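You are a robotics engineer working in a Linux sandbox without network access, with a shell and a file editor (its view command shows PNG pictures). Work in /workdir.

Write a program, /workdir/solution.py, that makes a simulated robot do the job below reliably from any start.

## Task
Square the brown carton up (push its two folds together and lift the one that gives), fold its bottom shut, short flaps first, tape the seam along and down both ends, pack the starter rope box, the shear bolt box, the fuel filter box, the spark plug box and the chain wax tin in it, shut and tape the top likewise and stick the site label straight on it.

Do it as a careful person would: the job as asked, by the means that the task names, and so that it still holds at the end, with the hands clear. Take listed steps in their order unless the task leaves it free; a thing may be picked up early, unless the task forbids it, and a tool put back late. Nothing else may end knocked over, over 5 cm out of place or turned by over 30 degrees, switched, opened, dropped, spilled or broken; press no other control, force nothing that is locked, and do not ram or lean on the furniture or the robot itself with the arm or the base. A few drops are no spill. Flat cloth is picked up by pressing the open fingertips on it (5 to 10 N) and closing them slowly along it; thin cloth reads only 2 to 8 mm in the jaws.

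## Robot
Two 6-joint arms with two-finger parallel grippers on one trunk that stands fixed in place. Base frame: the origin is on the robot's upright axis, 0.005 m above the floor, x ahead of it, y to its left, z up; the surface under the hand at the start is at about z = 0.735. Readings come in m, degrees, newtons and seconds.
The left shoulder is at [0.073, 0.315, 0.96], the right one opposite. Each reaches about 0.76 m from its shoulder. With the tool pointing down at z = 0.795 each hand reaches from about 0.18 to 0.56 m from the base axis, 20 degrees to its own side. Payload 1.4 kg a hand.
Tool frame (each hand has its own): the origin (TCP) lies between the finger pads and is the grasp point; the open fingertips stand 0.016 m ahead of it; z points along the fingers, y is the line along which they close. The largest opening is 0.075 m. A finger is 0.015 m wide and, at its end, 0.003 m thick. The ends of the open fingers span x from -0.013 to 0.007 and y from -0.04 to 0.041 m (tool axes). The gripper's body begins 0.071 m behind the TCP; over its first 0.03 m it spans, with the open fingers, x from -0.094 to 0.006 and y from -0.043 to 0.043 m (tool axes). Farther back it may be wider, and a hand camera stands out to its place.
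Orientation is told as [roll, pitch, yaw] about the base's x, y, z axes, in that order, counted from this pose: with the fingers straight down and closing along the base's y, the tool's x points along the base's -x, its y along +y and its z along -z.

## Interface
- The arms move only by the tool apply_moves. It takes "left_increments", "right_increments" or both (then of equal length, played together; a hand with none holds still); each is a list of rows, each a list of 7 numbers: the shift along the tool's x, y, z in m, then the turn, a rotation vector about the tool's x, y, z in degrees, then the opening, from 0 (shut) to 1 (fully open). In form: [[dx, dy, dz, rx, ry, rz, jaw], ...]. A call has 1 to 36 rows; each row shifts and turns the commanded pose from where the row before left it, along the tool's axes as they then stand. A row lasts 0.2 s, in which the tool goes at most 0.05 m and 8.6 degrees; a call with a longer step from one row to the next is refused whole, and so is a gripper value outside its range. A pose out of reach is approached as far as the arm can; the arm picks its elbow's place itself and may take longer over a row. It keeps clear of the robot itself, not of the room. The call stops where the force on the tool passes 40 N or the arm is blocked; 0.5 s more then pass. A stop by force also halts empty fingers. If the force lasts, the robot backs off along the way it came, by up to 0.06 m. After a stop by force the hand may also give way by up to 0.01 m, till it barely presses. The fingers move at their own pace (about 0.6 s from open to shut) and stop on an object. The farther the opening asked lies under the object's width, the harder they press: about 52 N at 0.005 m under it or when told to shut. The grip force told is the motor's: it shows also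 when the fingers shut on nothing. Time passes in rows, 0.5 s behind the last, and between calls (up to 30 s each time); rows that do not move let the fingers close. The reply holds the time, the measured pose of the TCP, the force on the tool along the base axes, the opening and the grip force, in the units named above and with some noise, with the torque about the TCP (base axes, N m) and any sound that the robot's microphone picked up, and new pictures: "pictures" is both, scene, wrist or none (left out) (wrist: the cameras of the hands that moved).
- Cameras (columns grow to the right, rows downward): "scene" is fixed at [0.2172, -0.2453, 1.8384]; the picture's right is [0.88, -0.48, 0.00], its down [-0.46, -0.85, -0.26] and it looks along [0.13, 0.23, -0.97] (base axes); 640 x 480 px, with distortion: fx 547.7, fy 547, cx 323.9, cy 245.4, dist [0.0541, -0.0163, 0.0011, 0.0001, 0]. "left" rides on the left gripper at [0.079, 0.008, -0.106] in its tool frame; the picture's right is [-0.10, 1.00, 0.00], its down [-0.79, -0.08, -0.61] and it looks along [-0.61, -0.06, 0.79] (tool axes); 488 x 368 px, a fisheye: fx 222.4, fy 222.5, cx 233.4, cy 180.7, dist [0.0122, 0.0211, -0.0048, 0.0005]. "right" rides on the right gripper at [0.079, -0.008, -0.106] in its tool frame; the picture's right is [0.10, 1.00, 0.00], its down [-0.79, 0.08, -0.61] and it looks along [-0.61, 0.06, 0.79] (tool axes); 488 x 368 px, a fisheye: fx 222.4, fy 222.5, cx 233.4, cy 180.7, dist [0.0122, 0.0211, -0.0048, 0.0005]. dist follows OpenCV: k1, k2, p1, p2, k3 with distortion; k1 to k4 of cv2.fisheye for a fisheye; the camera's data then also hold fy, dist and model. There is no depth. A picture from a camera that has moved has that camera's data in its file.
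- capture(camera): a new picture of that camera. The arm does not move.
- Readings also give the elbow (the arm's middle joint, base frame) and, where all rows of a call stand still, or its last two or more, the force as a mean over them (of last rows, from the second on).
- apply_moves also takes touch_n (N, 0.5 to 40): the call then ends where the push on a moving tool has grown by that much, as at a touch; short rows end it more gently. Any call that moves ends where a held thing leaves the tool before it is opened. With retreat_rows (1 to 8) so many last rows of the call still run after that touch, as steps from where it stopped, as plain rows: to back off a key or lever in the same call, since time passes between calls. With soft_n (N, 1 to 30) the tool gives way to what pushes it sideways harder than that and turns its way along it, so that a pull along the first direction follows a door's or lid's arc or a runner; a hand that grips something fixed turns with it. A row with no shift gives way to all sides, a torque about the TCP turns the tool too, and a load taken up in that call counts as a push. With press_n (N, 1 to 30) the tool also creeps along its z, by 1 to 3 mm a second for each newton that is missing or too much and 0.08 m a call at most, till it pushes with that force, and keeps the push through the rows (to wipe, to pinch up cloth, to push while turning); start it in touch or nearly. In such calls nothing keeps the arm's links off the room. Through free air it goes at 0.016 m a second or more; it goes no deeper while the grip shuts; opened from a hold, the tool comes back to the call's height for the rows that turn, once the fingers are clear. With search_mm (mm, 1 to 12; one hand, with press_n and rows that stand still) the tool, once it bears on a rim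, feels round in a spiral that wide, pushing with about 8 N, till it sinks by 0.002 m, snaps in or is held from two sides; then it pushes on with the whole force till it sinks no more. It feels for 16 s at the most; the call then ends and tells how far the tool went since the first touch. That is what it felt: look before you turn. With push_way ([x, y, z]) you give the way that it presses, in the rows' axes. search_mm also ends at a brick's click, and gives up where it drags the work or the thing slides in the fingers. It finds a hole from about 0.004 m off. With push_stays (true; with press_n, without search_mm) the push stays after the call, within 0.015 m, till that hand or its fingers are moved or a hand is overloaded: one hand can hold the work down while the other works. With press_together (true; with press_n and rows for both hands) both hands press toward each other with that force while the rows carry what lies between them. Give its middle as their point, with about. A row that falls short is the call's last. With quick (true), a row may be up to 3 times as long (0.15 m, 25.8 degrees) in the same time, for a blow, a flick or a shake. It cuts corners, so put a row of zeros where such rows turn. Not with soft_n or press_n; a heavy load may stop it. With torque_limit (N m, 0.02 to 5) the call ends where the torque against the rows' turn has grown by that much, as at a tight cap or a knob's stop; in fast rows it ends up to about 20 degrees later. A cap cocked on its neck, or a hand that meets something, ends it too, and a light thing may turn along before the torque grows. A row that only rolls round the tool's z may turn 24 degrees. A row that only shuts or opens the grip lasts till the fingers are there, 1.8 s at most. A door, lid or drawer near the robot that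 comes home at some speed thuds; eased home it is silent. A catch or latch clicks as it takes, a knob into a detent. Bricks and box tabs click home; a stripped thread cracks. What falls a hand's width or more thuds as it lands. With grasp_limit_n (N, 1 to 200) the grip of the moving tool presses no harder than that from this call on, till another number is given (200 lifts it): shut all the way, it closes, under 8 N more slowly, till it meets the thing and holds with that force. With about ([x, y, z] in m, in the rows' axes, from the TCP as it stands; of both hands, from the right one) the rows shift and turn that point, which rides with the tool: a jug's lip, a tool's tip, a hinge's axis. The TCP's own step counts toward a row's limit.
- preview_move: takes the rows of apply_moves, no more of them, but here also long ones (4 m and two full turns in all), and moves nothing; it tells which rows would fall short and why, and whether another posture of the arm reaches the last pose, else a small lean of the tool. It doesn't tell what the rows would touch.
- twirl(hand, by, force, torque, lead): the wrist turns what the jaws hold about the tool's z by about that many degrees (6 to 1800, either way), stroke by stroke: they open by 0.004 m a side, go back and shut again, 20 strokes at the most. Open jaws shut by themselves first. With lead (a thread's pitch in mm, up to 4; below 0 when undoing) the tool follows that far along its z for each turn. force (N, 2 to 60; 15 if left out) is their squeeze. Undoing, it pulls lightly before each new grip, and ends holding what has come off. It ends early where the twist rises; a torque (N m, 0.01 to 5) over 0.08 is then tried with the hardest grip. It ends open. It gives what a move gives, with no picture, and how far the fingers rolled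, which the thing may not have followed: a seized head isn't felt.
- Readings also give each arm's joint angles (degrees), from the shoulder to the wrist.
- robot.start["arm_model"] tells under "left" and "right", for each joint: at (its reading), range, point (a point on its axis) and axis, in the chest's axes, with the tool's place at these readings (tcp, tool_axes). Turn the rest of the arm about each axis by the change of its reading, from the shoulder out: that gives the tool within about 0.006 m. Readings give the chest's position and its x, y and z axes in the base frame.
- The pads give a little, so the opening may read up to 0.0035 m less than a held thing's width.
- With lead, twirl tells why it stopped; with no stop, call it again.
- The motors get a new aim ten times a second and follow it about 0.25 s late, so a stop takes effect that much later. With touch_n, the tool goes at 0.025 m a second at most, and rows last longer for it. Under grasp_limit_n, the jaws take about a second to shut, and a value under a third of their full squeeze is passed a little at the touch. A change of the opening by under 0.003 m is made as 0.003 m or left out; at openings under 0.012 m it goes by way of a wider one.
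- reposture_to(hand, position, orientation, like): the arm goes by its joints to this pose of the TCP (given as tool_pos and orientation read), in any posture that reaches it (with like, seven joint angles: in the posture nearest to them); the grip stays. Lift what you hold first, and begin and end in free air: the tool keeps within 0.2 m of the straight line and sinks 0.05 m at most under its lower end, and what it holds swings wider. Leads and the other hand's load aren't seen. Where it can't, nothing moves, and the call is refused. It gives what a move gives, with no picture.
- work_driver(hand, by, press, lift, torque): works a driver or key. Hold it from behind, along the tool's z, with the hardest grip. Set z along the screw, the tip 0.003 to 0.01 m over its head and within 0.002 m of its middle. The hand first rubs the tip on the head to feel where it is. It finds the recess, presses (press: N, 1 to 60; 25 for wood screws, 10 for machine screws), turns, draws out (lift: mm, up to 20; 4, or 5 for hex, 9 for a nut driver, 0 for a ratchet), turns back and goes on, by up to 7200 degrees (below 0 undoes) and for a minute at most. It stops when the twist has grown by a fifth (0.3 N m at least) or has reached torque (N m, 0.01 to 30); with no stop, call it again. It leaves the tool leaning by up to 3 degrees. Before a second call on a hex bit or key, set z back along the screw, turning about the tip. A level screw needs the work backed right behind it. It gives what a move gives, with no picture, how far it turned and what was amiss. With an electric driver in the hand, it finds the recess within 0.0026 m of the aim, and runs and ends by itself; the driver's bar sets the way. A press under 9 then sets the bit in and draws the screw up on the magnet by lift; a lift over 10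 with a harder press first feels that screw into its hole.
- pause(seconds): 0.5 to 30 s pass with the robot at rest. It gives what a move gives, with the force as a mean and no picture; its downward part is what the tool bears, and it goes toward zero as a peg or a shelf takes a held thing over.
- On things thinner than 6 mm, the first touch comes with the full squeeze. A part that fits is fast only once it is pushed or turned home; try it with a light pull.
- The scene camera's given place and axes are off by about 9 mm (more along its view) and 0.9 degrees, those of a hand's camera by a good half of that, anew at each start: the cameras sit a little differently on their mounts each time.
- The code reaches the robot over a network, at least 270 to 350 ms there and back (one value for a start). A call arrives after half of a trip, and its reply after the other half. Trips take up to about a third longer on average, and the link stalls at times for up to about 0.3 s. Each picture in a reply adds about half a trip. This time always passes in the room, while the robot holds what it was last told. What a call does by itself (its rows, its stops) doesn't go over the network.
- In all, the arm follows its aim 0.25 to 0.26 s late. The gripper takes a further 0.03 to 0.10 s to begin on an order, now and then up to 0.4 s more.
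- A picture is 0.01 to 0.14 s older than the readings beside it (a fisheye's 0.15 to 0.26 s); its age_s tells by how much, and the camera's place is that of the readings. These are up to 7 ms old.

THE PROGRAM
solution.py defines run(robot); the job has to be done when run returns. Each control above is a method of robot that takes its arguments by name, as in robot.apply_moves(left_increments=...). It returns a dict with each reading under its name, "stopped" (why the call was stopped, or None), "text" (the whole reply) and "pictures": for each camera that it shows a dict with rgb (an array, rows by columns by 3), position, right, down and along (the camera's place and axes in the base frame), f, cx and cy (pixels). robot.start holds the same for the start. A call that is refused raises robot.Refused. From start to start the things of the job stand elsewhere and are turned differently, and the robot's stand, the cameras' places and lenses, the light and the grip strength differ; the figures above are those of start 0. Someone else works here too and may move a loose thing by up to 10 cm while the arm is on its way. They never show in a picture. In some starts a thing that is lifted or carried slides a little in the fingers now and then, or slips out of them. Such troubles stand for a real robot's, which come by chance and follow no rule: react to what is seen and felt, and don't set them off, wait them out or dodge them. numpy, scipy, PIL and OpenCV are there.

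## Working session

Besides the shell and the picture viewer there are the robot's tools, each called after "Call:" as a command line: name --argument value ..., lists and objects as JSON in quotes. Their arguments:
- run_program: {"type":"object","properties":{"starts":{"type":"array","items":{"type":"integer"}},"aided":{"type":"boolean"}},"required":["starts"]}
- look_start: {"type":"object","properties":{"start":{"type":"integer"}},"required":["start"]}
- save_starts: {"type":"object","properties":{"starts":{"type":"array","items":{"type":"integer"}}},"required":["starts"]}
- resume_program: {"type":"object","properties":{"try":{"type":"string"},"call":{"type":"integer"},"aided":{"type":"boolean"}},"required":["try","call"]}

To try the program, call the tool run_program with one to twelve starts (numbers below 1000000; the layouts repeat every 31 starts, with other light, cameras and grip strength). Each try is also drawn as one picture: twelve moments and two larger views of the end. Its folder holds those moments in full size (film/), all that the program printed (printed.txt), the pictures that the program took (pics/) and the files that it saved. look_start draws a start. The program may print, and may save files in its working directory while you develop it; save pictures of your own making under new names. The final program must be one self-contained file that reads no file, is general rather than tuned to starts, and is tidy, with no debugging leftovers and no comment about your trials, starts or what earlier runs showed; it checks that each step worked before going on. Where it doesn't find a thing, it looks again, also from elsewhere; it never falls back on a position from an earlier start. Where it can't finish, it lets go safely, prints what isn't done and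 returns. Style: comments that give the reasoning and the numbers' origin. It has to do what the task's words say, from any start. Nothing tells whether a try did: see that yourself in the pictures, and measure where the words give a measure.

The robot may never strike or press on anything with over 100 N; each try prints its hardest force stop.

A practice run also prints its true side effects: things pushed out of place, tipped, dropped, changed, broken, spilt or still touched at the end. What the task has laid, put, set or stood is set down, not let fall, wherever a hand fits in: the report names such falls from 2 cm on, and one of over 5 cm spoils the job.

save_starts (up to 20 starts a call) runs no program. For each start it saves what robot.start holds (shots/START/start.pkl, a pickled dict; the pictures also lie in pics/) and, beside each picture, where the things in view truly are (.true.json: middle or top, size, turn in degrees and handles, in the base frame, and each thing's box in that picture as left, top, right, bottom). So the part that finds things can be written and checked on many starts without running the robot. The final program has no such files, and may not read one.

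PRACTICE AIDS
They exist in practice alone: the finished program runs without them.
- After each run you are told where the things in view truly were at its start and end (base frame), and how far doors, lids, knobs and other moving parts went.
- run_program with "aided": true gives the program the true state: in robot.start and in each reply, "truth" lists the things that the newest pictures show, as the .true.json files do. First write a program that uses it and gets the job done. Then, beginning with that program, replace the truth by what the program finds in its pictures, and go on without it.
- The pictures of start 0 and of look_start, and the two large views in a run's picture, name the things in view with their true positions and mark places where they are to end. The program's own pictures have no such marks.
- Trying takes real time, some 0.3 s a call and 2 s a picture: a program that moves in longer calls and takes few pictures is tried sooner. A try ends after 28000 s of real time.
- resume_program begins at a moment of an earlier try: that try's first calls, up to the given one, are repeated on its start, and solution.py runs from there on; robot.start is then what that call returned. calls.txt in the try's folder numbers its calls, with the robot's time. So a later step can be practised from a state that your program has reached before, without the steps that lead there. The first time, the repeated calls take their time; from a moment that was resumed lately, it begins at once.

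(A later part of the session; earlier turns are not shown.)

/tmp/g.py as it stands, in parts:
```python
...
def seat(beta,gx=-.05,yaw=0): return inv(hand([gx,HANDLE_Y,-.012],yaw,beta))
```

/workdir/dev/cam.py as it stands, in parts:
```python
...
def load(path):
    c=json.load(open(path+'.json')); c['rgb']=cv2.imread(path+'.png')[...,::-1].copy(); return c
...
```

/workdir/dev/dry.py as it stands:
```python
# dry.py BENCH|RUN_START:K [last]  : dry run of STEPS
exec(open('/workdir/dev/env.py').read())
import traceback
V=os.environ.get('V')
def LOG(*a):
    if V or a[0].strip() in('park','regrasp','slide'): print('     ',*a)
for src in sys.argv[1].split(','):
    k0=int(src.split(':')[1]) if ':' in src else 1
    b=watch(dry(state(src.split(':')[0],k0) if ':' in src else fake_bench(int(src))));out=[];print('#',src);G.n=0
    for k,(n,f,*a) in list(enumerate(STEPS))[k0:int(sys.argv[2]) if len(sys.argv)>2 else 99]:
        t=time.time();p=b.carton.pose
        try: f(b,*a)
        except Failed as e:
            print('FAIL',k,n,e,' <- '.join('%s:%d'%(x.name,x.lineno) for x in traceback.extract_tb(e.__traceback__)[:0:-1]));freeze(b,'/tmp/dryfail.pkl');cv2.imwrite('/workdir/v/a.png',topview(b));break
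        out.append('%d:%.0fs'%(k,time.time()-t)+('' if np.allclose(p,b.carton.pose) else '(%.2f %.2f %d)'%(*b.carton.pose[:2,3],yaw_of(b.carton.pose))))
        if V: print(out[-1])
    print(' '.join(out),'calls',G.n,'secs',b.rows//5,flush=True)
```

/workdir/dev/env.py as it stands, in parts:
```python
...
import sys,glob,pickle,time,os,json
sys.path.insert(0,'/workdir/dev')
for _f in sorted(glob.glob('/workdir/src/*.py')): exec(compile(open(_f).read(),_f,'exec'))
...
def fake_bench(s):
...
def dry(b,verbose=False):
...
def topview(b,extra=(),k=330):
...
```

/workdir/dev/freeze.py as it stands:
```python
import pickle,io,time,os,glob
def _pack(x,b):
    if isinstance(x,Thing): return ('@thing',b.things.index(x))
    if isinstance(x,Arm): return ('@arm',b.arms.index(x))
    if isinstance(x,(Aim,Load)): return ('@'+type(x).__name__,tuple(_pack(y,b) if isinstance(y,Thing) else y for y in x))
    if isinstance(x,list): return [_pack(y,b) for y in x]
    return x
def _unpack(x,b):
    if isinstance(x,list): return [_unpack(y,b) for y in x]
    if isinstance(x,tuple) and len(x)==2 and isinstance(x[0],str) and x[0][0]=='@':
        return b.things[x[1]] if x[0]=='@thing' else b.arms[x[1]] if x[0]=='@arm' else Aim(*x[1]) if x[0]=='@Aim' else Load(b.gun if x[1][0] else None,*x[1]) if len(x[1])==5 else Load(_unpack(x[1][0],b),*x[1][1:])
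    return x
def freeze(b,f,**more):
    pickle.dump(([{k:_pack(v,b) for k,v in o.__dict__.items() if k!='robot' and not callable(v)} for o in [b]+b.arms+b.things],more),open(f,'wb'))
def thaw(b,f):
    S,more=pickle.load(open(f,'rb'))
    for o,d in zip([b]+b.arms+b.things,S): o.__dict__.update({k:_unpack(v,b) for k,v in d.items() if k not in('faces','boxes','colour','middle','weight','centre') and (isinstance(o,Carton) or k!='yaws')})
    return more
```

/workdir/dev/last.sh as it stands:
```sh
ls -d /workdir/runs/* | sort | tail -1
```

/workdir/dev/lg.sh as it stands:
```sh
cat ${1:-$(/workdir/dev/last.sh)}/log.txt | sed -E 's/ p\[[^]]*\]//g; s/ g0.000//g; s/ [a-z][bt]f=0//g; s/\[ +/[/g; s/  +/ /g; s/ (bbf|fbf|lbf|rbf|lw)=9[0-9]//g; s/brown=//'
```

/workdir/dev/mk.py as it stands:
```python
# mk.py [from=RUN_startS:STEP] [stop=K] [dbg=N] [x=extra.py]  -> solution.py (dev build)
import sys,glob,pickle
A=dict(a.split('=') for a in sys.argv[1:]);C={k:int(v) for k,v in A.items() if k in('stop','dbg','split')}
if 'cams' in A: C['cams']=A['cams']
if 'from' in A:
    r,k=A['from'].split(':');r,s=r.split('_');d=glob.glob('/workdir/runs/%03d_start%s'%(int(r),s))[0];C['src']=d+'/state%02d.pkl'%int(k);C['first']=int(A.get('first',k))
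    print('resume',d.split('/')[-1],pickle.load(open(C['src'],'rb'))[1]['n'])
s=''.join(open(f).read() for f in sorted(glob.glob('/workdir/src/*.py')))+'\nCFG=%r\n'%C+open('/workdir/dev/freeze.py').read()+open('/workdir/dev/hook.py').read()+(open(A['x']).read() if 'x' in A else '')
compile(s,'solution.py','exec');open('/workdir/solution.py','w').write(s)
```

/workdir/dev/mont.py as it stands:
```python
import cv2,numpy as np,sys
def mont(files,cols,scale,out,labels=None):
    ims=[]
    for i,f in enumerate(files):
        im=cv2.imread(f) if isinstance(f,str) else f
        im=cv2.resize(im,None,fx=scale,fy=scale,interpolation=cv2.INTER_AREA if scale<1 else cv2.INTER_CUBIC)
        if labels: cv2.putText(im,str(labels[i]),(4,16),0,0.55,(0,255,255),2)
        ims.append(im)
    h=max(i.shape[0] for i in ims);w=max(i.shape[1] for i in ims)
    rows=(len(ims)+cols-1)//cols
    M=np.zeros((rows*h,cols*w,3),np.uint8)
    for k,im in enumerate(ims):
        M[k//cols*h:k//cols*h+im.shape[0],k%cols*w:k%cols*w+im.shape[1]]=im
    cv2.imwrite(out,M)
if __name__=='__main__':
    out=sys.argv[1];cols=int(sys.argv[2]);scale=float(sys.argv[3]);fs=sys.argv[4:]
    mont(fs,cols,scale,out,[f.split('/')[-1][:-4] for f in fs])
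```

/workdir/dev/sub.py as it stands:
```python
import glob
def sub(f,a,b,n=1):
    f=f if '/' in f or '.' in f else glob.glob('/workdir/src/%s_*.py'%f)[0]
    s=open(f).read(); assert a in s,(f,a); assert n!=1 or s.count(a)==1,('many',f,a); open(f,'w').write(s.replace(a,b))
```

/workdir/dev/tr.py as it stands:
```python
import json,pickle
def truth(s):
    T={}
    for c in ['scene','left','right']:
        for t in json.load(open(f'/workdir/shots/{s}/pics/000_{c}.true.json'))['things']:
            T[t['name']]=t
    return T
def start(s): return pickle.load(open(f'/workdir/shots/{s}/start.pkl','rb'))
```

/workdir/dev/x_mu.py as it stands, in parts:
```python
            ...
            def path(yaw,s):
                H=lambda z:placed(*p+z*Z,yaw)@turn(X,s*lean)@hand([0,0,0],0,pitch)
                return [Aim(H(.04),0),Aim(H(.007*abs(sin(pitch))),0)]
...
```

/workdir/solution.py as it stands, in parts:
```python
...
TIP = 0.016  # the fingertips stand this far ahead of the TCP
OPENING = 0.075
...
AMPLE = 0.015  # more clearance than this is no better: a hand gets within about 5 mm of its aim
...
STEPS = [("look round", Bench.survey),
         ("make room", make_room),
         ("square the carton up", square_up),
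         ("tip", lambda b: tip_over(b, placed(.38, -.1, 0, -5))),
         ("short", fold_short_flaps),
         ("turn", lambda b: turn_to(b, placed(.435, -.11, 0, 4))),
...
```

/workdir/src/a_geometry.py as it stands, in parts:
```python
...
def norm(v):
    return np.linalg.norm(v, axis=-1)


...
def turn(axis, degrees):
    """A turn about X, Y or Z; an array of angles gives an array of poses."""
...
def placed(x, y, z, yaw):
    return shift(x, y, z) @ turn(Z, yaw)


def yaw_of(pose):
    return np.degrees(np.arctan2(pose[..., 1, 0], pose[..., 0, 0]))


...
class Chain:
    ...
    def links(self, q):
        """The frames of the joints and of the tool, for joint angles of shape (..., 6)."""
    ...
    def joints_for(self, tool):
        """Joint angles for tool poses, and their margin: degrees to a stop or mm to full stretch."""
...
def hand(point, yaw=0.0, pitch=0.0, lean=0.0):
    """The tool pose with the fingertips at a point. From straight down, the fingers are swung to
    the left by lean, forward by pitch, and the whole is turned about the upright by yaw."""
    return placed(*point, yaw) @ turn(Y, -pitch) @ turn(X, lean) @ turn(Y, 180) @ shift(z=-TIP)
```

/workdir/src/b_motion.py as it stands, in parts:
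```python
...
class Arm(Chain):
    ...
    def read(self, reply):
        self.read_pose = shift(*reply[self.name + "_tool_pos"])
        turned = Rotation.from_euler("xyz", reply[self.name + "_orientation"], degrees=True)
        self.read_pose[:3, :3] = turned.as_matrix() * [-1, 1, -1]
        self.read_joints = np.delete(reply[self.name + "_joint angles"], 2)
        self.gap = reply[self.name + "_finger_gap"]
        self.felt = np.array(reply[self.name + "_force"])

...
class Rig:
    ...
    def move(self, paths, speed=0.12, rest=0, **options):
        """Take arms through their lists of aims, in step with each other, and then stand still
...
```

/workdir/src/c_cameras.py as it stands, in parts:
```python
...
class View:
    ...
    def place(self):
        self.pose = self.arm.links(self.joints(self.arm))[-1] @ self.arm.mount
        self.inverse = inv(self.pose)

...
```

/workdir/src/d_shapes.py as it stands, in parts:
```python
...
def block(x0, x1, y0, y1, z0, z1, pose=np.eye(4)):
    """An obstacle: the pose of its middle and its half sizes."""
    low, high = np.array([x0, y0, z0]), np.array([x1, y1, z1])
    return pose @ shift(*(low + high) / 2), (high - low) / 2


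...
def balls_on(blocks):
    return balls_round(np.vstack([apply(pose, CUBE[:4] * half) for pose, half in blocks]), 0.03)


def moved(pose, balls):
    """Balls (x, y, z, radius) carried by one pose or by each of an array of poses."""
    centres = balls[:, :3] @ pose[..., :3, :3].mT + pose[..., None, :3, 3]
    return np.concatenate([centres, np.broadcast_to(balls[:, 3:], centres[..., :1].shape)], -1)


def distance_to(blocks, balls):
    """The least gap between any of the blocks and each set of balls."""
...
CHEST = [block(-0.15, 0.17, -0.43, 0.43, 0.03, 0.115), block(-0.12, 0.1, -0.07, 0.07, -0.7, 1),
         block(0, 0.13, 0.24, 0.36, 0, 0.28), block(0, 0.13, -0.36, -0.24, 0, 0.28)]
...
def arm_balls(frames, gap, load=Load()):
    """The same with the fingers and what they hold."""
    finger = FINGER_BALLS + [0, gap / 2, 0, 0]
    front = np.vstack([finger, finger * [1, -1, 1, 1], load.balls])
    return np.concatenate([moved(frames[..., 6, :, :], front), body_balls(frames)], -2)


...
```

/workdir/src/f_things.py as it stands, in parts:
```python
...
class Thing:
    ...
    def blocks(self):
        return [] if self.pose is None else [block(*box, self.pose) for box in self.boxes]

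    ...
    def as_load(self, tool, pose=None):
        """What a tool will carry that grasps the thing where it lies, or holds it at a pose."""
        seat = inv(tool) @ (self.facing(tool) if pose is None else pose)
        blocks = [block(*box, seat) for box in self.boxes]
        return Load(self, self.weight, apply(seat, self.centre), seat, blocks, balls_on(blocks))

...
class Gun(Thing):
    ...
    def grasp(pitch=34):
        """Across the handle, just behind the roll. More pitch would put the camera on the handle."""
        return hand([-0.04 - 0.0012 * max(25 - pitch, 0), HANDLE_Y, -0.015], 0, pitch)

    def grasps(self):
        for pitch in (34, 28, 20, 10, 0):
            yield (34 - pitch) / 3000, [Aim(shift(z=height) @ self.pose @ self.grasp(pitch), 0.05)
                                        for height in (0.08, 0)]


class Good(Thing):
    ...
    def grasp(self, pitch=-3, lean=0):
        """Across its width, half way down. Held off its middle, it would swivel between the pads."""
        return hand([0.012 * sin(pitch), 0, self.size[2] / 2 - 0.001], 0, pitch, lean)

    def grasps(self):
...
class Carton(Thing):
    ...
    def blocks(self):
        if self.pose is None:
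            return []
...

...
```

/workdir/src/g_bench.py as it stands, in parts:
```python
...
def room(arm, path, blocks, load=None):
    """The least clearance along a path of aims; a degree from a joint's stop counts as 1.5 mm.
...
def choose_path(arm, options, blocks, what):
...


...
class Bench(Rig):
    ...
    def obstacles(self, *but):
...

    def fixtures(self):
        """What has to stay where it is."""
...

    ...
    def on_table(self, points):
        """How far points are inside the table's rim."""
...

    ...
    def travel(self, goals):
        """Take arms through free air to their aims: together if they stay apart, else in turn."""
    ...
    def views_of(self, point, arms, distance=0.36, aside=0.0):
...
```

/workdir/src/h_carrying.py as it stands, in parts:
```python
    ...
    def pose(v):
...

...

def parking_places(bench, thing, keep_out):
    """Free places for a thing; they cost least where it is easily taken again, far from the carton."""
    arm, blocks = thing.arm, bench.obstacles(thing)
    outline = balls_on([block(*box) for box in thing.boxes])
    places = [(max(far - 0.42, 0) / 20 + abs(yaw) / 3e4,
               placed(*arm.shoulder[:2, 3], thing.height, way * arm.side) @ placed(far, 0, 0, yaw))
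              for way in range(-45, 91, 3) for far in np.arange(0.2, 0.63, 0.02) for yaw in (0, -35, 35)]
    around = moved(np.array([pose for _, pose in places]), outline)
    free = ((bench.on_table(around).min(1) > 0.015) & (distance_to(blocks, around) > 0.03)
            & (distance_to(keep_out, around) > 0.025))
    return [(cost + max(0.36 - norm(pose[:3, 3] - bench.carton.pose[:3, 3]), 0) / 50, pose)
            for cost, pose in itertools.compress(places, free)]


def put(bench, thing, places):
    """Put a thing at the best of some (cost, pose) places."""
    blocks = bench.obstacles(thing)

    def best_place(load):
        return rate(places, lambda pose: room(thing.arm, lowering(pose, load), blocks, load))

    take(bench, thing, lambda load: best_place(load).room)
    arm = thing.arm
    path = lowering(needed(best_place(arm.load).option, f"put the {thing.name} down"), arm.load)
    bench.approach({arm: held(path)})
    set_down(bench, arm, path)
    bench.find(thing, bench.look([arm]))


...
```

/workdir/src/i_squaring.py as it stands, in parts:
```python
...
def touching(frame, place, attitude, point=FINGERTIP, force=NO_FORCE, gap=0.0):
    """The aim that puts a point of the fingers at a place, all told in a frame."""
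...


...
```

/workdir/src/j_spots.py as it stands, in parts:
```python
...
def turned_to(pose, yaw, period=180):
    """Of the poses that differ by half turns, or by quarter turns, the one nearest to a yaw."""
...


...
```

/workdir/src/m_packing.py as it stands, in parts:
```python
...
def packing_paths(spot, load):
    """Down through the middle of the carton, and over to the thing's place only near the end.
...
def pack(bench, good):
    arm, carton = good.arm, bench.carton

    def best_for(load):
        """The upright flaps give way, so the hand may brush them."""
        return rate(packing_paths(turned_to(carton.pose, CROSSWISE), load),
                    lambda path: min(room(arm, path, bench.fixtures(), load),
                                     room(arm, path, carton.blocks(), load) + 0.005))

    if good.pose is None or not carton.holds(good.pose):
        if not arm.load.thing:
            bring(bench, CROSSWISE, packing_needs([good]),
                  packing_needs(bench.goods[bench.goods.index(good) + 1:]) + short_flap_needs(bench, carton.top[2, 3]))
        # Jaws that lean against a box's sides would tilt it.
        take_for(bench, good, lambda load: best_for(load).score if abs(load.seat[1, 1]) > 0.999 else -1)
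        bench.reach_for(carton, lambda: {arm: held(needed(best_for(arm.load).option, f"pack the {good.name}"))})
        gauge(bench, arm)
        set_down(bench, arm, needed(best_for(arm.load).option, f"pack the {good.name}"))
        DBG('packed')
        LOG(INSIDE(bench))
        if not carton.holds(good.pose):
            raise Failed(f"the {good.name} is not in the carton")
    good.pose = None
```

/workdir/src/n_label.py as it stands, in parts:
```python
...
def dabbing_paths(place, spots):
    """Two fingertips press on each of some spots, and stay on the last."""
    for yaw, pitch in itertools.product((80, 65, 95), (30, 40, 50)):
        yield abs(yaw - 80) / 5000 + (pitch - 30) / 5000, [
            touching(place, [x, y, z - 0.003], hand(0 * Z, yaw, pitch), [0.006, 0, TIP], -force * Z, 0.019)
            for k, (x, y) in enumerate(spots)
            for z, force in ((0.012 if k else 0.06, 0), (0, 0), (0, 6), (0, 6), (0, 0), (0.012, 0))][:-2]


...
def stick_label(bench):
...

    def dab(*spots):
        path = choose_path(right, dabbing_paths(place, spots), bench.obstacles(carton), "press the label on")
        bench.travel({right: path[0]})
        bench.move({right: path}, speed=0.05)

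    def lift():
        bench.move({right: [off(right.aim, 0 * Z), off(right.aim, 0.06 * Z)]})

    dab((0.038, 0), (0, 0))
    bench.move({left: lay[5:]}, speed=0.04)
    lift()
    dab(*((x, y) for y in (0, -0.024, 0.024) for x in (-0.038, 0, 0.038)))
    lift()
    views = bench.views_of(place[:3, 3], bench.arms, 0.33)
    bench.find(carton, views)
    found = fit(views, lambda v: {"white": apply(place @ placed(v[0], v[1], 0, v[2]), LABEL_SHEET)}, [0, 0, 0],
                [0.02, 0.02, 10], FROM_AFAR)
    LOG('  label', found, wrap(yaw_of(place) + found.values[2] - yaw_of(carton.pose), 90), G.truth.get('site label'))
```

```bash
cd /workdir && cat > /tmp/e.py <<'E'
import sys;sys.path.insert(0,'/workdir/dev')
from sub import sub
sub('n','''    """Two fingertips press on each of some spots, and stay on the last."""
    for yaw, pitch in itertools.product((80, 65, 95), (30, 40, 50)):
        yield abs(yaw - 80) / 5000 + (pitch - 30) / 5000, [
            touching(place, [x, y, z - 0.003], hand(0 * Z, yaw, pitch), [0.006, 0, TIP], -force * Z, 0.019)
            for k, (x, y) in enumerate(spots)
            for z, force in ((0.012 if k else 0.06, 0), (0, 0), (0, 6), (0, 6), (0, 0), (0.012, 0))][:-2]
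''','''    """Two fingertips press on each of some spots."""
    for yaw, pitch in itertools.product((80, 65, 95, 50), (30, 40, 50)):
        def at(x, y, z, force=0):
            return touching(place, [x, y, z - 0.003], hand(0 * Z, yaw, pitch), [0.006, 0, TIP], -force * Z, 0.019)
        yield abs(yaw - 80) / 5000 + (pitch - 30) / 5000, [
            at(*spots[0], 0.05),
            *(at(*spot, *how) for spot in spots for how in ((0.012, 0), (0, 0), (0, 6), (0, 6), (0, 0), (0.012, 0))),
            at(*spots[-1], 0.05)]
''')
s=open('/workdir/src/n_label.py').read()
i=s.index('    def dab(*spots)');j=s.index('    views = bench.views_of(place[:3, 3], bench.arms')
s=s[:i].rstrip()+'''
    # The right hand holds the label's middle down while the left one comes off its glue.
    spots = [(0.038, 0), (0, 0), *itertools.product((-0.038, 0, 0.038), (0, -0.024, 0.024))]
    dabs = choose_path(right, dabbing_paths(place, spots), bench.obstacles(carton), "press the label on")
    bench.travel({right: dabs[0]})
    bench.move({right: dabs[:11]}, speed=0.05)
    bench.move({left: lay[5:]}, speed=0.04)
    bench.move({right: dabs[11:]}, speed=0.05)
'''+s[j:]
open('/workdir/src/n_label.py','w').write(s)
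E
python3 /tmp/e.py; cat > /tmp/t.py <<'E'
exec(open('/workdir/dev/env.py').read())
b=dry(fake_bench(14))
try:
    for n,f,*a in STEPS[1:]: f(b,*a)
except Failed as e: print(e)
g=b.goods[2];print(g.pose[:2,3],yaw_of(g.pose),b.carton.pose[:2,3])
for c,p in g.grasps():
    r=room(g.arm,p,b.obstacles(g));ld=g.as_load(p[-1].pose)
    if abs(ld.seat[1,1])>.999: print(round(c,4),round(r,4),[(round(room(g.arm,P,b.fixtures(),ld),3),round(room(g.arm,P,b.carton.blocks(),ld),3)) for _,P in packing_paths(turned_to(b.carton.pose,-90),ld) if room(g.arm,P,CHEST,ld)>-1][:3])
cv2.imwrite('/workdir/v/a.png',topview(b))
E
python3 /tmp/t.py | sed 's/np.float64//g'
```

```text
there is no room to take the fuel filter box
[0.438 0.413] 15.00052568568795 [0.42 0.05]
0.0008 -0.0079 [((0.005), (-0.003)), ((0.006), (-0.003)), ((0.004), (-0.003))]
0.0003 -0.0057 [((0.012), (-0.003)), ((0.013), (-0.003)), ((0.011), (-0.003))]
0.0002 -0.0024 [((0.019), (-0.006)), ((0.02), (-0.009)), ((0.019), (-0.003))]
0.0008 0.0017 [((0.028), (-0.014)), ((0.028), (-0.017)), ((0.027), (-0.011))]
0.002 0.0102 [((0.042), (-0.027)), ((0.042), (-0.026)), ((0.042), (-0.024))]
0.004 0.0251 [((0.066), (-0.012)), ((0.066), (-0.013)), ((0.066), (-0.015))]
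0.006 0.0376 [((0.06), (-0.01)), ((0.06), (-0.011)), ((0.06), (-0.013))]
0.008 0.0207 [((0.028), (-0.031)), ((0.028), (-0.033)), ((0.028), (-0.028))]
0.002 -0.0085 []
0.0026 -1.0 [((0.005), (-0.003)), ((0.006), (-0.003)), ((0.004), (-0.003))]
0.0021 -1.0 [((0.012), (-0.003)), ((0.013), (-0.003)), ((0.011), (-0.003))]
0.002 -1.0 [((0.019), (-0.006)), ((0.02), (-0.009)), ((0.019), (-0.003))]
0.0026 -1.0 [((0.028), (-0.014)), ((0.028), (-0.017)), ((0.027), (-0.011))]
0.0038 -1.0 [((0.042), (-0.027)), ((0.042), (-0.026)), ((0.042), (-0.024))]
0.0058 -1.0 [((0.066), (-0.012)), ((0.066), (-0.013)), ((0.066), (-0.015))]
0.0078 -1.0 [((0.06), (-0.01)), ((0.06), (-0.011)), ((0.06), (-0.013))]
0.0098 -1.0 [((0.028), (-0.031)), ((0.028), (-0.033)), ((0.028), (-0.028))]
0.0038 -1.0 []
```

```bash
cd /workdir && cat > /tmp/e.py <<'E'
import sys;sys.path.insert(0,'/workdir/dev')
from sub import sub
s=open('/workdir/src/h_carrying.py').read()
i=s.index('def parking_places');j=s.index('def put(')
s=s[:i]+'''def parking_places(bench, thing, keep_out):
    """Free places for a thing; they cost least where it is easily taken again, far from the carton."""
    arm, blocks = thing.arm, bench.obstacles(thing)
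    places = np.array([placed(*arm.shoulder[:2, 3], thing.height, way * arm.side) @ placed(far, 0, 0, yaw)
                       for way in range(-45, 91, 3) for far in np.arange(0.2, 0.63, 0.02) for yaw in (0, -35, 35)])
    around = moved(places, balls_on([block(*box) for box in thing.boxes]))
    places = places[(bench.on_table(around).min(1) > 0.015) & (distance_to(blocks, around) > 0.03)
                    & (distance_to(keep_out, around) > 0.025)]
    q, margin = arm.joints_for(places @ thing.grasp())
    spare = np.minimum(0.001 * margin, distance_to(blocks, arm_balls(arm.links(q), OPENING)))
    costs = (0.006 * (spare < 0.005) + np.clip(AMPLE - spare, 0, AMPLE) / 4
             + np.maximum(0.36 - norm((places - bench.carton.pose)[:, :3, 3]), 0) / 50)
    return list(zip(costs, places))


'''+s[j:]
open('/workdir/src/h_carrying.py','w').write(s)
sub('m','room(arm, path, carton.blocks(), load) + 0.005))','room(arm, path, carton.blocks(), load) + 0.012))')
sub('m','best_for(load).score if abs(load.seat[1, 1]) > 0.999 else -1','best_for(load).score - 0.006 if abs(load.seat[1, 1]) > 0.999 else -1')
E
python3 /tmp/e.py; (timeout 550 python3 dev/dry.py 24 > /tmp/o1 2>&1 &  timeout 550 python3 dev/dry.py 14 >/tmp/o2 2>&1; wait); cat /tmp/o1 /tmp/o2; python3 dev/mk.py dbg=1 cams=wrist
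```

```text
# 24
        slide [-0.04 -0.1   0.  ]
        park fuel filter box
        park spark plug box
        slide [0. 0. 0.]
        regrasp starter rope box
        regrasp chain wax tin
FAIL 12 pack the chain wax tin there is no room to take the chain wax tin needed:40 <- <lambda>:63 <- reach_for:231 <- take:62 <- take_for:153 <- pack:49 <- <lambda>:48
1:6s(0.44 0.01 -79) 2:2s(0.44 0.03 -84) 3:1s 4:4s(0.50 -0.08 -173) 5:2s 6:1s 7:3s(0.50 -0.02 -174) 8:4s(0.44 0.05 102) 9:3s 10:2s 11:4s(0.42 0.10 101) calls 131 secs 447
# 14
        slide [-0.04 -0.05 -8.  ]
        park spark plug box
        slide [0. 0. 0.]
        park tape gun
        regrasp fuel filter box
        regrasp chain wax tin
FAIL 12 pack the chain wax tin there is no room to take the chain wax tin needed:40 <- <lambda>:63 <- reach_for:231 <- take:62 <- take_for:153 <- pack:49 <- <lambda>:48
1:5s(0.42 0.16 -75) 2:3s(0.40 0.13 -78) 3:1s 4:5s(0.50 -0.10 -179) 5:1s 6:1s 7:3s(0.50 -0.05 180) 8:5s(0.42 0.05 102) 9:2s 10:3s 11:3s(0.42 0.13 90) calls 129 secs 448
```

```bash
cd /workdir && cat > /tmp/e.py <<'E'
import sys;sys.path.insert(0,'/workdir/dev')
from sub import sub
sub('m','room(arm, path, carton.blocks(), load) + 0.012))','room(arm, path, carton.blocks(), load) + brush))')
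sub('m','def best_for(load):','def best_for(load, brush=0.012):')
sub('m','best_for(load).score - 0.006 if','best_for(load, 0.005).score if')
sub('m','''    for half, along in itertools.product((0, 180), (0, -0.003, 0.003, -0.006, 0.006)):''','''    for half, along, away in itertools.product((0, 180), (0, -0.003, 0.003, -0.006, 0.006), (0, 0.7)):''')
sub('m','@ turn(X, lean * share)','@ turn(X, lean * share + away * pitch)')
E
python3 /tmp/e.py; (timeout 550 python3 dev/dry.py 24 > /tmp/o1 2>&1 &  timeout 550 python3 dev/dry.py 14 >/tmp/o2 2>&1; wait); cat /tmp/o1 /tmp/o2 | grep -v 'park\|slide'; python3 dev/mk.py dbg=1 cams=wrist
```

```text
# 24
        regrasp starter rope box
        regrasp chain wax tin
1:7s(0.44 0.01 -79) 2:2s(0.44 0.03 -84) 3:1s 4:4s(0.50 -0.08 -173) 5:2s 6:1s 7:4s(0.50 -0.02 -174) 8:6s(0.46 -0.00 -90) 9:6s 10:3s 11:5s(0.42 0.10 -77) 12:10s(0.46 -0.10 -84) 13:1s(0.46 -0.05 -84) 14:3s(0.50 -0.08 -167) 15:1s 16:0s 17:2s 18:0s calls 195 secs 695
# 14
        regrasp fuel filter box
1:6s(0.42 0.16 -75) 2:3s(0.40 0.13 -78) 3:1s 4:6s(0.50 -0.10 -179) 5:1s 6:1s 7:4s(0.50 -0.05 180) 8:10s(0.46 0.02 -90) 9:4s 10:4s 11:5s(0.42 0.13 -89) 12:10s(0.46 -0.10 -83) 13:2s(0.48 -0.05 -90) 14:3s(0.46 0.02 -155) 15:1s 16:1s 17:2s 18:0s calls 187 secs 686
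```

Call:
run_program --starts '[20,2,29]' --aided true

```text
start 20: the program ran to its end; ended at 824 s after 254 calls; force stops 0; side effects: sp gun is still touched; spark plug box was let fall 3 cm into its place; picture: runs/082_start20/film.png
truly, at the start (base frame, m): brown carton middle [0.407, -0.016, 0.738], turned -91.0 degrees; starter rope box middle [0.445, 0.27, 0.748], turned 92.0 degrees; brown carton inside top [0.363, -0.015, 0.815], turned -91.0 degrees; shear bolt box middle [0.314, 0.344, 0.751], turned -160.0 degrees; fuel filter box middle [0.381, 0.162, 0.755], turned -12.0 degrees; spark plug box middle [0.392, 0.389, 0.749], turned 100.0 degrees; chain wax tin middle [0.289, -0.526, 0.754], turned -5.0 degrees; site label middle [0.517, 0.196, 0.811], turned -91.0 degrees; brown carton back bottom flap middle [0.315, -0.164, 0.747], turned to 0.0 degrees (shut 90.0, open 0.0); brown carton front bottom flap middle [0.319, -0.014, 0.738], turned to 0.0 degrees (shut 90.0, open 0.0); brown carton back wall middle [0.404, -0.166, 0.747], turned to 178.0 degrees (shut 90.0, open 0.0); brown carton left bottom flap middle [0.323, 0.021, 0.744], turned to 0.0 degrees (shut 90.0, open 0.0); brown carton left wall middle [0.408, 0.019, 0.744], turned to 2.0 degrees (shut 90.0, open 0.0); brown carton back top flap middle [0.493, -0.168, 0.747], turned to 0.0 degrees (shut 90.0, open 0.0); brown carton front top flap middle [0.496, -0.018, 0.738], turned to 0.0 degrees (shut 90.0, open 0.0); brown carton left top flap middle [0.493, 0.017, 0.744], turned to 0.0 degrees (shut 90.0, open 0.0)
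truly, at the end (base frame, m): brown carton middle [0.369, 0.048, 0.789], turned 25.0 degrees; fuel filter box middle [0.393, -0.021, 0.761], turned -153.0 degrees; chain wax tin middle [0.397, -0.009, 0.797], turned 69.0 degrees; site label middle [0.517, 0.196, 0.811], turned -91.0 degrees; red tape gun middle [0.506, 0.033, 1.099], turned 18.0 degrees; brown carton front top flap middle [0.382, 0.02, 0.862], turned to 53.5 degrees (shut 90.0, open 0.0); brown carton left top flap middle [0.333, -0.055, 0.827], turned to 102.5 degrees (shut 90.0, open 0.0); brown carton back top flap middle [0.419, -0.065, 0.862], turned to 53.5 degrees (shut 90.0, open 0.0); brown carton left wall middle [0.299, -0.07, 0.789], turned to 90.9 degrees (shut 90.0, open 0.0); brown carton right top flap middle [0.467, 0.01, 0.827], turned to 101.9 degrees (shut 90.0, open 0.0); brown carton back wall middle [0.432, -0.092, 0.789], turned to 89.1 degrees (shut 90.0, open 0.0); brown carton right bottom flap middle [0.467, 0.01, 0.743], turned to 91.2 degrees (shut 90.0, open 0.0); label feeder middle [0.543, 0.196, 0.774], turned -91.0 degrees; leaflet middle [0.749, -0.099, 0.869], turned -91.0 degrees
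truly, parts that move: brown carton back bottom flap turns from 90 (shut) to 0 (open) degrees: 0 at the start, 0 to 90.9 on the way, 90.2 at the end; brown carton front bottom flap turns from 90 (shut) to 0 (open) degrees: 0 at the start, -0.7 to 91 on the way, 90.2 at the end; brown carton back wall turns from 90 (shut) to 0 (open) degrees: 178 at the start, 58 to 178 on the way, 89.1 at the end; brown carton left bottom flap turns from 90 (shut) to 0 (open) degrees: 0 at the start, 0 to 170.9 on the way, 89.8 at the end; brown carton left wall turns from 90 (shut) to 0 (open) degrees: 2 at the start, 2 to 122 on the way, 90.9 at the end; brown carton back top flap turns from 90 (shut) to 0 (open) degrees: 0 at the start, -1.5 to 90.9 on the way, 53.5 at the end; brown carton front top flap turns from 90 (shut) to 0 (open) degrees: 0 at the start, -0.1 to 90.9 on the way, 53.5 at the end; brown carton left top flap turns from 90 (shut) to 0 (open) degrees: 0 at the start, -5.6 to 171 on the way, 102.5 at the end
Once more, since the carton does not stay square.
Once more, since the grasp missed the starter rope box.
Once more, since the starter rope box is not where the hands expect it.
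Once more, since a move ended early (out of reach).
Once more, since a move ended early (out of reach).
Once more, since a move ended early (out of reach).
FAIL a move ended early (out of reach)

start 2: the program ran to its end; ended at 439 s after 164 calls; force stops 0; side effects: none; picture: runs/082_start2/film.png
truly, at the start (base frame, m): brown carton middle [0.492, 0.213, 0.738], turned -80.0 degrees; starter rope box middle [0.385, 0.595, 0.748], turned 160.0 degrees; brown carton inside top [0.448, 0.205, 0.815], turned -80.0 degrees; shear bolt box middle [0.306, 0.441, 0.751], turned -8.0 degrees; fuel filter box middle [0.44, 0.369, 0.755], turned -143.0 degrees; spark plug box middle [0.3, 0.588, 0.749], turned -82.0 degrees; chain wax tin middle [0.453, -0.314, 0.754], turned 81.0 degrees; site label middle [0.558, 0.443, 0.812], turned -80.0 degrees; brown carton back bottom flap middle [0.431, 0.05, 0.747], turned to 0.0 degrees (shut 90.0, open 0.0); brown carton front bottom flap middle [0.405, 0.197, 0.738], turned to 0.0 degrees (shut 90.0, open 0.0); brown carton left bottom flap middle [0.403, 0.232, 0.745], turned to 0.0 degrees (shut 90.0, open 0.0); brown carton back wall middle [0.519, 0.065, 0.747], turned to 178.0 degrees (shut 90.0, open 0.0); brown carton left wall middle [0.486, 0.247, 0.745], turned to 2.0 degrees (shut 90.0, open 0.0); brown carton back top flap middle [0.606, 0.081, 0.747], turned to 0.0 degrees (shut 90.0, open 0.0); red tape gun middle [0.581, -0.146, 0.765], turned 16.0 degrees; brown carton front top flap middle [0.58, 0.228, 0.738], turned to 0.0 degrees (shut 90.0, open 0.0)
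truly, at the end (base frame, m): brown carton middle [0.35, 0.063, 0.863], turned -4.0 degrees; starter rope box middle [0.385, 0.595, 0.748], turned 160.0 degrees; brown carton inside top [0.355, 0.139, 0.907], turned -4.0 degrees; shear bolt box middle [0.306, 0.441, 0.751], turned -8.0 degrees; fuel filter box middle [0.275, 0.706, 0.755], turned -153.0 degrees; spark plug box middle [0.3, 0.588, 0.749], turned -82.0 degrees; chain wax tin middle [0.453, -0.314, 0.754], turned 81.0 degrees; site label middle [0.558, 0.443, 0.812], turned -80.0 degrees; brown carton left bottom flap middle [0.299, 0.119, 0.948], turned to 0.7 degrees (shut 90.0, open 0.0); brown carton left wall middle [0.299, 0.119, 0.863], turned to 41.2 degrees (shut 90.0, open 0.0); brown carton back bottom flap middle [0.469, 0.157, 0.952], turned to 0.1 degrees (shut 90.0, open 0.0); brown carton left top flap middle [0.299, 0.119, 0.778], turned to -0.0 degrees (shut 90.0, open 0.0); brown carton back wall middle [0.469, 0.157, 0.863], turned to 138.8 degrees (shut 90.0, open 0.0); brown carton front bottom flap middle [0.35, 0.063, 0.952], turned to 0.3 degrees (shut 90.0, open 0.0); brown carton back top flap middle [0.47, 0.158, 0.774], turned to -1.1 degrees (shut 90.0, open 0.0); label feeder middle [0.583, 0.448, 0.774], turned -80.0 degrees
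truly, parts that move: brown carton back bottom flap turns from 90 (shut) to 0 (open) degrees: 0 at the start, -1.5 to 0.2 on the way, 0.1 at the end; brown carton front bottom flap turns from 90 (shut) to 0 (open) degrees: 0 at the start, -0.5 to 1.4 on the way, 0.3 at the end; brown carton left bottom flap turns from 90 (shut) to 0 (open) degrees: 0 at the start, 0 to 1 on the way, 0.7 at the end; brown carton back wall turns from 90 (shut) to 0 (open) degrees: 178 at the start, 53.5 to 178 on the way, 138.8 at the end; brown carton left wall turns from 90 (shut) to 0 (open) degrees: 2 at the start, 2 to 126.5 on the way, 41.2 at the end; brown carton back top flap turns from 90 (shut) to 0 (open) degrees: 0 at the start, -1.1 to 1.3 on the way, -1.1 at the end; brown carton front top flap turns from 90 (shut) to 0 (open) degrees: 0 at the start, -0.3 to 0.5 on the way, -0.3 at the end; brown carton left top flap turns from 90 (shut) to 0 (open) degrees: 0 at the start, 0 to 0 on the way, -0 at the end
Once more, since the carton does not stay square.
Once more, since the carton is nowhere to be seen.
Once more, since the carton is nowhere to be seen.
Once more, since the carton is nowhere to be seen.
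FAIL the carton is nowhere to be seen

start 29: the program ran to its end; ended at 340 s after 89 calls; force stops 0; side effects: none; picture: runs/082_start29/film.png
truly, at the start (base frame, m): brown carton middle [0.372, -0.087, 0.75], turned -88.0 degrees; starter rope box middle [0.488, 0.338, 0.76], turned -155.0 degrees; brown carton inside top [0.327, -0.088, 0.826], turned -88.0 degrees; shear bolt box middle [0.358, 0.243, 0.763], turned -155.0 degrees; fuel filter box middle [0.391, 0.119, 0.767], turned -26.0 degrees; spark plug box middle [0.298, 0.126, 0.761], turned -99.0 degrees; chain wax tin middle [0.219, -0.616, 0.765], turned -48.0 degrees; site label middle [0.538, 0.153, 0.823], turned -97.0 degrees; brown carton front bottom flap middle [0.283, -0.089, 0.75], turned to 0.0 degrees (shut 90.0, open 0.0); brown carton left bottom flap middle [0.286, -0.054, 0.756], turned to 0.0 degrees (shut 90.0, open 0.0); brown carton back bottom flap middle [0.288, -0.239, 0.759], turned to 0.0 degrees (shut 90.0, open 0.0); brown carton left wall middle [0.371, -0.052, 0.756], turned to 2.0 degrees (shut 90.0, open 0.0); brown carton back wall middle [0.376, -0.236, 0.759], turned to 178.0 degrees (shut 90.0, open 0.0); brown carton front top flap middle [0.461, -0.084, 0.75], turned to 0.0 degrees (shut 90.0, open 0.0); brown carton left top flap middle [0.456, -0.049, 0.756], turned to 0.0 degrees (shut 90.0, open 0.0); brown carton back top flap middle [0.465, -0.234, 0.759], turned to 0.0 degrees (shut 90.0, open 0.0)
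truly, at the end (base frame, m): brown carton middle [0.314, -0.036, 0.75], turned -76.0 degrees; starter rope box middle [0.488, 0.338, 0.76], turned -155.0 degrees; shear bolt box middle [0.358, 0.243, 0.763], turned -155.0 degrees; fuel filter box middle [0.345, 0.345, 0.767], turned 45.0 degrees; spark plug box middle [0.298, 0.126, 0.761], turned -99.0 degrees; chain wax tin middle [0.219, -0.616, 0.765], turned -48.0 degrees; site label middle [0.538, 0.153, 0.823], turned -97.0 degrees; brown carton back bottom flap middle [0.244, -0.127, 0.884], turned to 1.0 degrees (shut 90.0, open 0.0); brown carton back wall middle [0.331, -0.107, 0.884], turned to 119.1 degrees (shut 90.0, open 0.0); brown carton right bottom flap middle [0.266, -0.199, 0.816], turned to 0.2 degrees (shut 90.0, open 0.0); brown carton right wall middle [0.348, -0.18, 0.816], turned to 60.9 degrees (shut 90.0, open 0.0); brown carton back top flap middle [0.417, -0.086, 0.884], turned to 0.0 degrees (shut 90.0, open 0.0); brown carton left wall middle [0.296, 0.037, 0.818], turned to 60.9 degrees (shut 90.0, open 0.0); brown carton left bottom flap middle [0.214, 0.017, 0.818], turned to 0.4 degrees (shut 90.0, open 0.0); brown carton left top flap middle [0.379, 0.057, 0.818], turned to 0.0 degrees (shut 90.0, open 0.0); brown carton right top flap middle [0.431, -0.16, 0.816], turned to -0.0 degrees (shut 90.0, open 0.0)
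truly, parts that move: brown carton front bottom flap turns from 90 (shut) to 0 (open) degrees: 0 at the start, 0 to 1.3 on the way, 1.3 at the end; brown carton left bottom flap turns from 90 (shut) to 0 (open) degrees: 0 at the start, 0 to 0.4 on the way, 0.4 at the end; brown carton back bottom flap turns from 90 (shut) to 0 (open) degrees: 0 at the start, 0 to 1 on the way, 1 at the end; brown carton left wall turns from 90 (shut) to 0 (open) degrees: 2 at the start, 2 to 108.9 on the way, 60.9 at the end; brown carton back wall turns from 90 (shut) to 0 (open) degrees: 178 at the start, 71.1 to 178 on the way, 119.1 at the end; brown carton front top flap turns from 90 (shut) to 0 (open) degrees: 0 at the start, 0 to 1.9 on the way, 1.2 at the end; brown carton left top flap turns from 90 (shut) to 0 (open) degrees: 0 at the start, 0 to 0 on the way, 0 at the end; brown carton back top flap turns from 90 (shut) to 0 (open) degrees: 0 at the start, 0 to 0 on the way, 0 at the end
Once more, since the carton does not stay square.
Once more, since the carton is nowhere to be seen.
Once more, since the carton is not where the hands expect it.
Once more, since there is no room to tip the carton.
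FAIL there is no room to tip the carton
```

```bash
cd /workdir; for s in 2 29; do echo "#### $s"; sh dev/lg.sh runs/082_start$s | cut -c1-150 | head -32; done
```

```text
#### 2
== 0 look round #0 t=0 cpu=0
== 1 square the carton up #18 t=48 cpu=8
 slide [-0. -0.025 -0. ]
 park fuel filter box
 fit #20 fuel filter box [0.431 0.368] [37] m1.00 330 d[-2 -2 -1] 
 take fuel filter box |l e[-4 0 -4] 1d F[0 1 0] g38
 down |l e[-2 -1 3] 0d F[0 0 2] g38
 fit #27 fuel filter box [0.266 0.706] [28] m1.00 322 d[1 4 0] 
 fit #29 carton [0.498 0.138] [-80 1 0 1 2 1] m0.87 1392 d[0 -1 0] [0.492, 0.213] -80
 fit #31 carton [0.478 0.137] [-79 1 0 1 3 0] m0.95 1318 d[5 3 1] [0.471, 0.212] -79
 slide [0. 0. 0.]
 fit #33 carton [0.478 0.138] [-79 1 0 1 3 2] m0.87 979 d[0 1 0] [0.471, 0.212] -79
gave True 17 |l e[-1 0 -3] 0d F[-2 9 11] g0 |r e[-20 71 27] 15d F[0 -7 5] g70
 fit #43 carton [0.491 0.104] [-77 76 -1 1 2 2] m0.72 985 d[10 -17 1] lw=78 [0.493, 0.122] -78
 FAILED #43 the carton does not stay square
 fit #47 carton [0.49 0.104] [-77 77 1 1 0 2] m0.84 862 d[-1 0 0] lw=78 [0.493, 0.122] -78
 fit #51 carton [0.493 0.101] [-79 81 1 1 0 2] m0.85 839 d[4 -14 -2] lw=84 [0.497, 0.113] -79
== 2 stand it on end #51 t=146 cpu=15
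 fit #53 carton [0.493 0.105] [-79 83 1 1 2 2] m0.61 983 d[1 4 0] lw=84 [0.497, 0.113] -79
 fit #57 carton [0.415 0.099] [-86 94 2 0 3 2] m0.81 1468 d[-25 -1 -8] [0.345, 0.091] -86
== 3 fold the bottom's short flaps #57 t=169 cpu=18
 spot [0.42 0.1 ] -78 0.015 
 fit #59 carton [0.414 0.1 ] [-87 95 1 -1 2 2] m0.56 738 d[-1 1 -1] [0.345, 0.091] -86
 fit #63 carton [0.414 0.084] [-80 84 0 -1 2 1] m0.59 1221 d[-3 -16 -1] lw=83 [0.343, 0.08] -80
 spot [0.414 0.084] -80 0.015 here
 fit #65 carton [0.414 0.084] [-80 83 0 -1 0 1] m0.92 1176 d[1 0 0] lw=83 [0.343, 0.08] -80
 folded |l e[0 1 48] 4d F[-7 4 22] g0 |r e[16 3 41] 6d F[-4 -4 10] g0 lw=9 [0.357, 0.116] -31
 fit #69 carton NO [0.415 0.049] [-88 90 -2 90 -2 90] m0.24 1171 d[1 -35 -8] lw=41 [0.35, 0.063] -4
 fit #69 carton NO [0.415 0.049] [-88 90 -2 90 -2 90] m0.24 1171 d[1 -35 -8] lw=41 [0.35, 0.063] -4
 fit #71 carton NO [0.444 0.053] [-95 96 0 90 -1 90] m0.12 1416 d[29 -30 -15] lw=41 [0.35, 0.063] -4
 fit #71 carton NO [0.355 -0.083] [-71 74 1 90 0 79] m0.21 1262 d[-59 -167 8] lw=41 [0.35, 0.063] -4
 fit #73 carton NO [0.389 0.054] [-74 74 1 90 -1 90] m0.32 1611 d[-26 -29 6] lw=41 [0.35, 0.063] -4
#### 29
== 0 look round #0 t=0 cpu=0
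== 1 square the carton up #18 t=47 cpu=8
 slide [-0.04 0. 0. ]
 park fuel filter box
 fit #20 fuel filter box [0.384 0.117] [-26] m0.85 337 d[-1 1 -1] 
 take fuel filter box |l e[-2 1 -1] 0d F[0 0 2] g39
 down |l e[-3 0 2] 1d F[0 -1 3] g39
 fit #27 fuel filter box [0.339 0.344] [45] m0.84 325 d[1 1 0] 
 fit #29 carton [0.368 -0.164] [-88 1 1 0 1 2] m0.96 1264 d[-1 0 0] [0.372, -0.087] -88
 fit #31 carton [0.369 -0.133] [-88 2 1 0 2 2] m0.97 931 d[2 -9 0] [0.373, -0.056] -88
 slide [0. 0. 0.]
 fit #33 carton [0.369 -0.132] [-88 1 2 0 2 1] m0.98 952 d[0 1 0] [0.373, -0.056] -88
gave True 14 |l e[-5 1 -2] 1d F[-2 8 12] g0 |r e[-25 33 -1] 9d F[1 -6 3] g49
 fit #42 carton [0.371 -0.158] [-88 73 2 0 1 1] m0.77 1076 d[2 -8 0] lw=75 [0.376, -0.136] -88
 FAILED #42 the carton does not stay square
 fit #46 carton [0.371 -0.158] [-87 74 2 0 -1 1] m0.80 912 d[-1 0 1] lw=75 [0.376, -0.136] -88
 fit #50 carton [0.365 -0.146] [-88 80 2 0 0 1] m0.85 757 d[-5 -3 0] lw=81 [0.372, -0.131] -88
== 2 stand it on end #50 t=150 cpu=20
 fit #52 carton [0.367 -0.146] [-89 80 2 0 1 1] m0.72 995 d[1 0 -1] lw=81 [0.372, -0.131] -88
 fit #56 carton NO [0.366 -0.147] [-92 87 -1 0 1 1] m0.04 1466 d[-1 -2 -3] lw=71 [0.299, -0.027] -72
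 fit #56 carton NO [0.379 0.356] [-136 24 2 0 1 0] m0.46 556 d[12 502 -47] lw=71 [0.299, -0.027] -72
 fit #58 carton NO [0.35 -0.116] [-98 71 2 0 0 1] m0.09 1440 d[-16 30 -10] lw=73 [0.299, -0.026] -72
 fit #58 carton NO [0.382 0.304] [-145 33 2 0 0 0] m0.44 405 d[15 450 -57] lw=73 [0.299, -0.026] -72
 fit #60 carton NO [0.363 -0.114] [-76 67 3 0 0 1] m0.09 1748 d[-4 32 13] lw=75 [0.298, -0.026] -73
 fit #60 carton NO [0.405 0.311] [-119 3 2 0 1 1] m0.30 576 d[38 456 -30] lw=75 [0.298, -0.026] -73
 fit #76 carton NO [0.356 -0.106] [-94 68 2 0 1 1] m0.09 2531 d[-11 40 -5] [0.309, -0.028] -74
 fit #76 carton NO [0.341 -0.081] [-165 79 -9 -1 0 -1] m0.22 2758 d[-25 64 -76] [0.309, -0.028] -74
 FAILED #76 the carton is nowhere to be seen
 fit #80 carton NO [0.365 -0.101] [-81 83 2 0 1 1] m0.20 755 d[-2 44 8] lw=62 [0.306, -0.03] -73
 fit #80 carton NO [0.365 -0.101] [-81 83 2 0 1 1] m0.20 755 d[-2 44 8] lw=62 [0.306, -0.03] -73
 fit #80 carton NO [0.365 -0.101] [-81 83 2 0 1 1] m0.20 755 d[-2 44 8] lw=62 [0.306, -0.03] -73
 fit #82 carton NO [0.328 -0.094] [-87 66 2 0 3 1] m0.21 1278 d[-38 52 2] lw=60 [0.314, -0.036] -76
```

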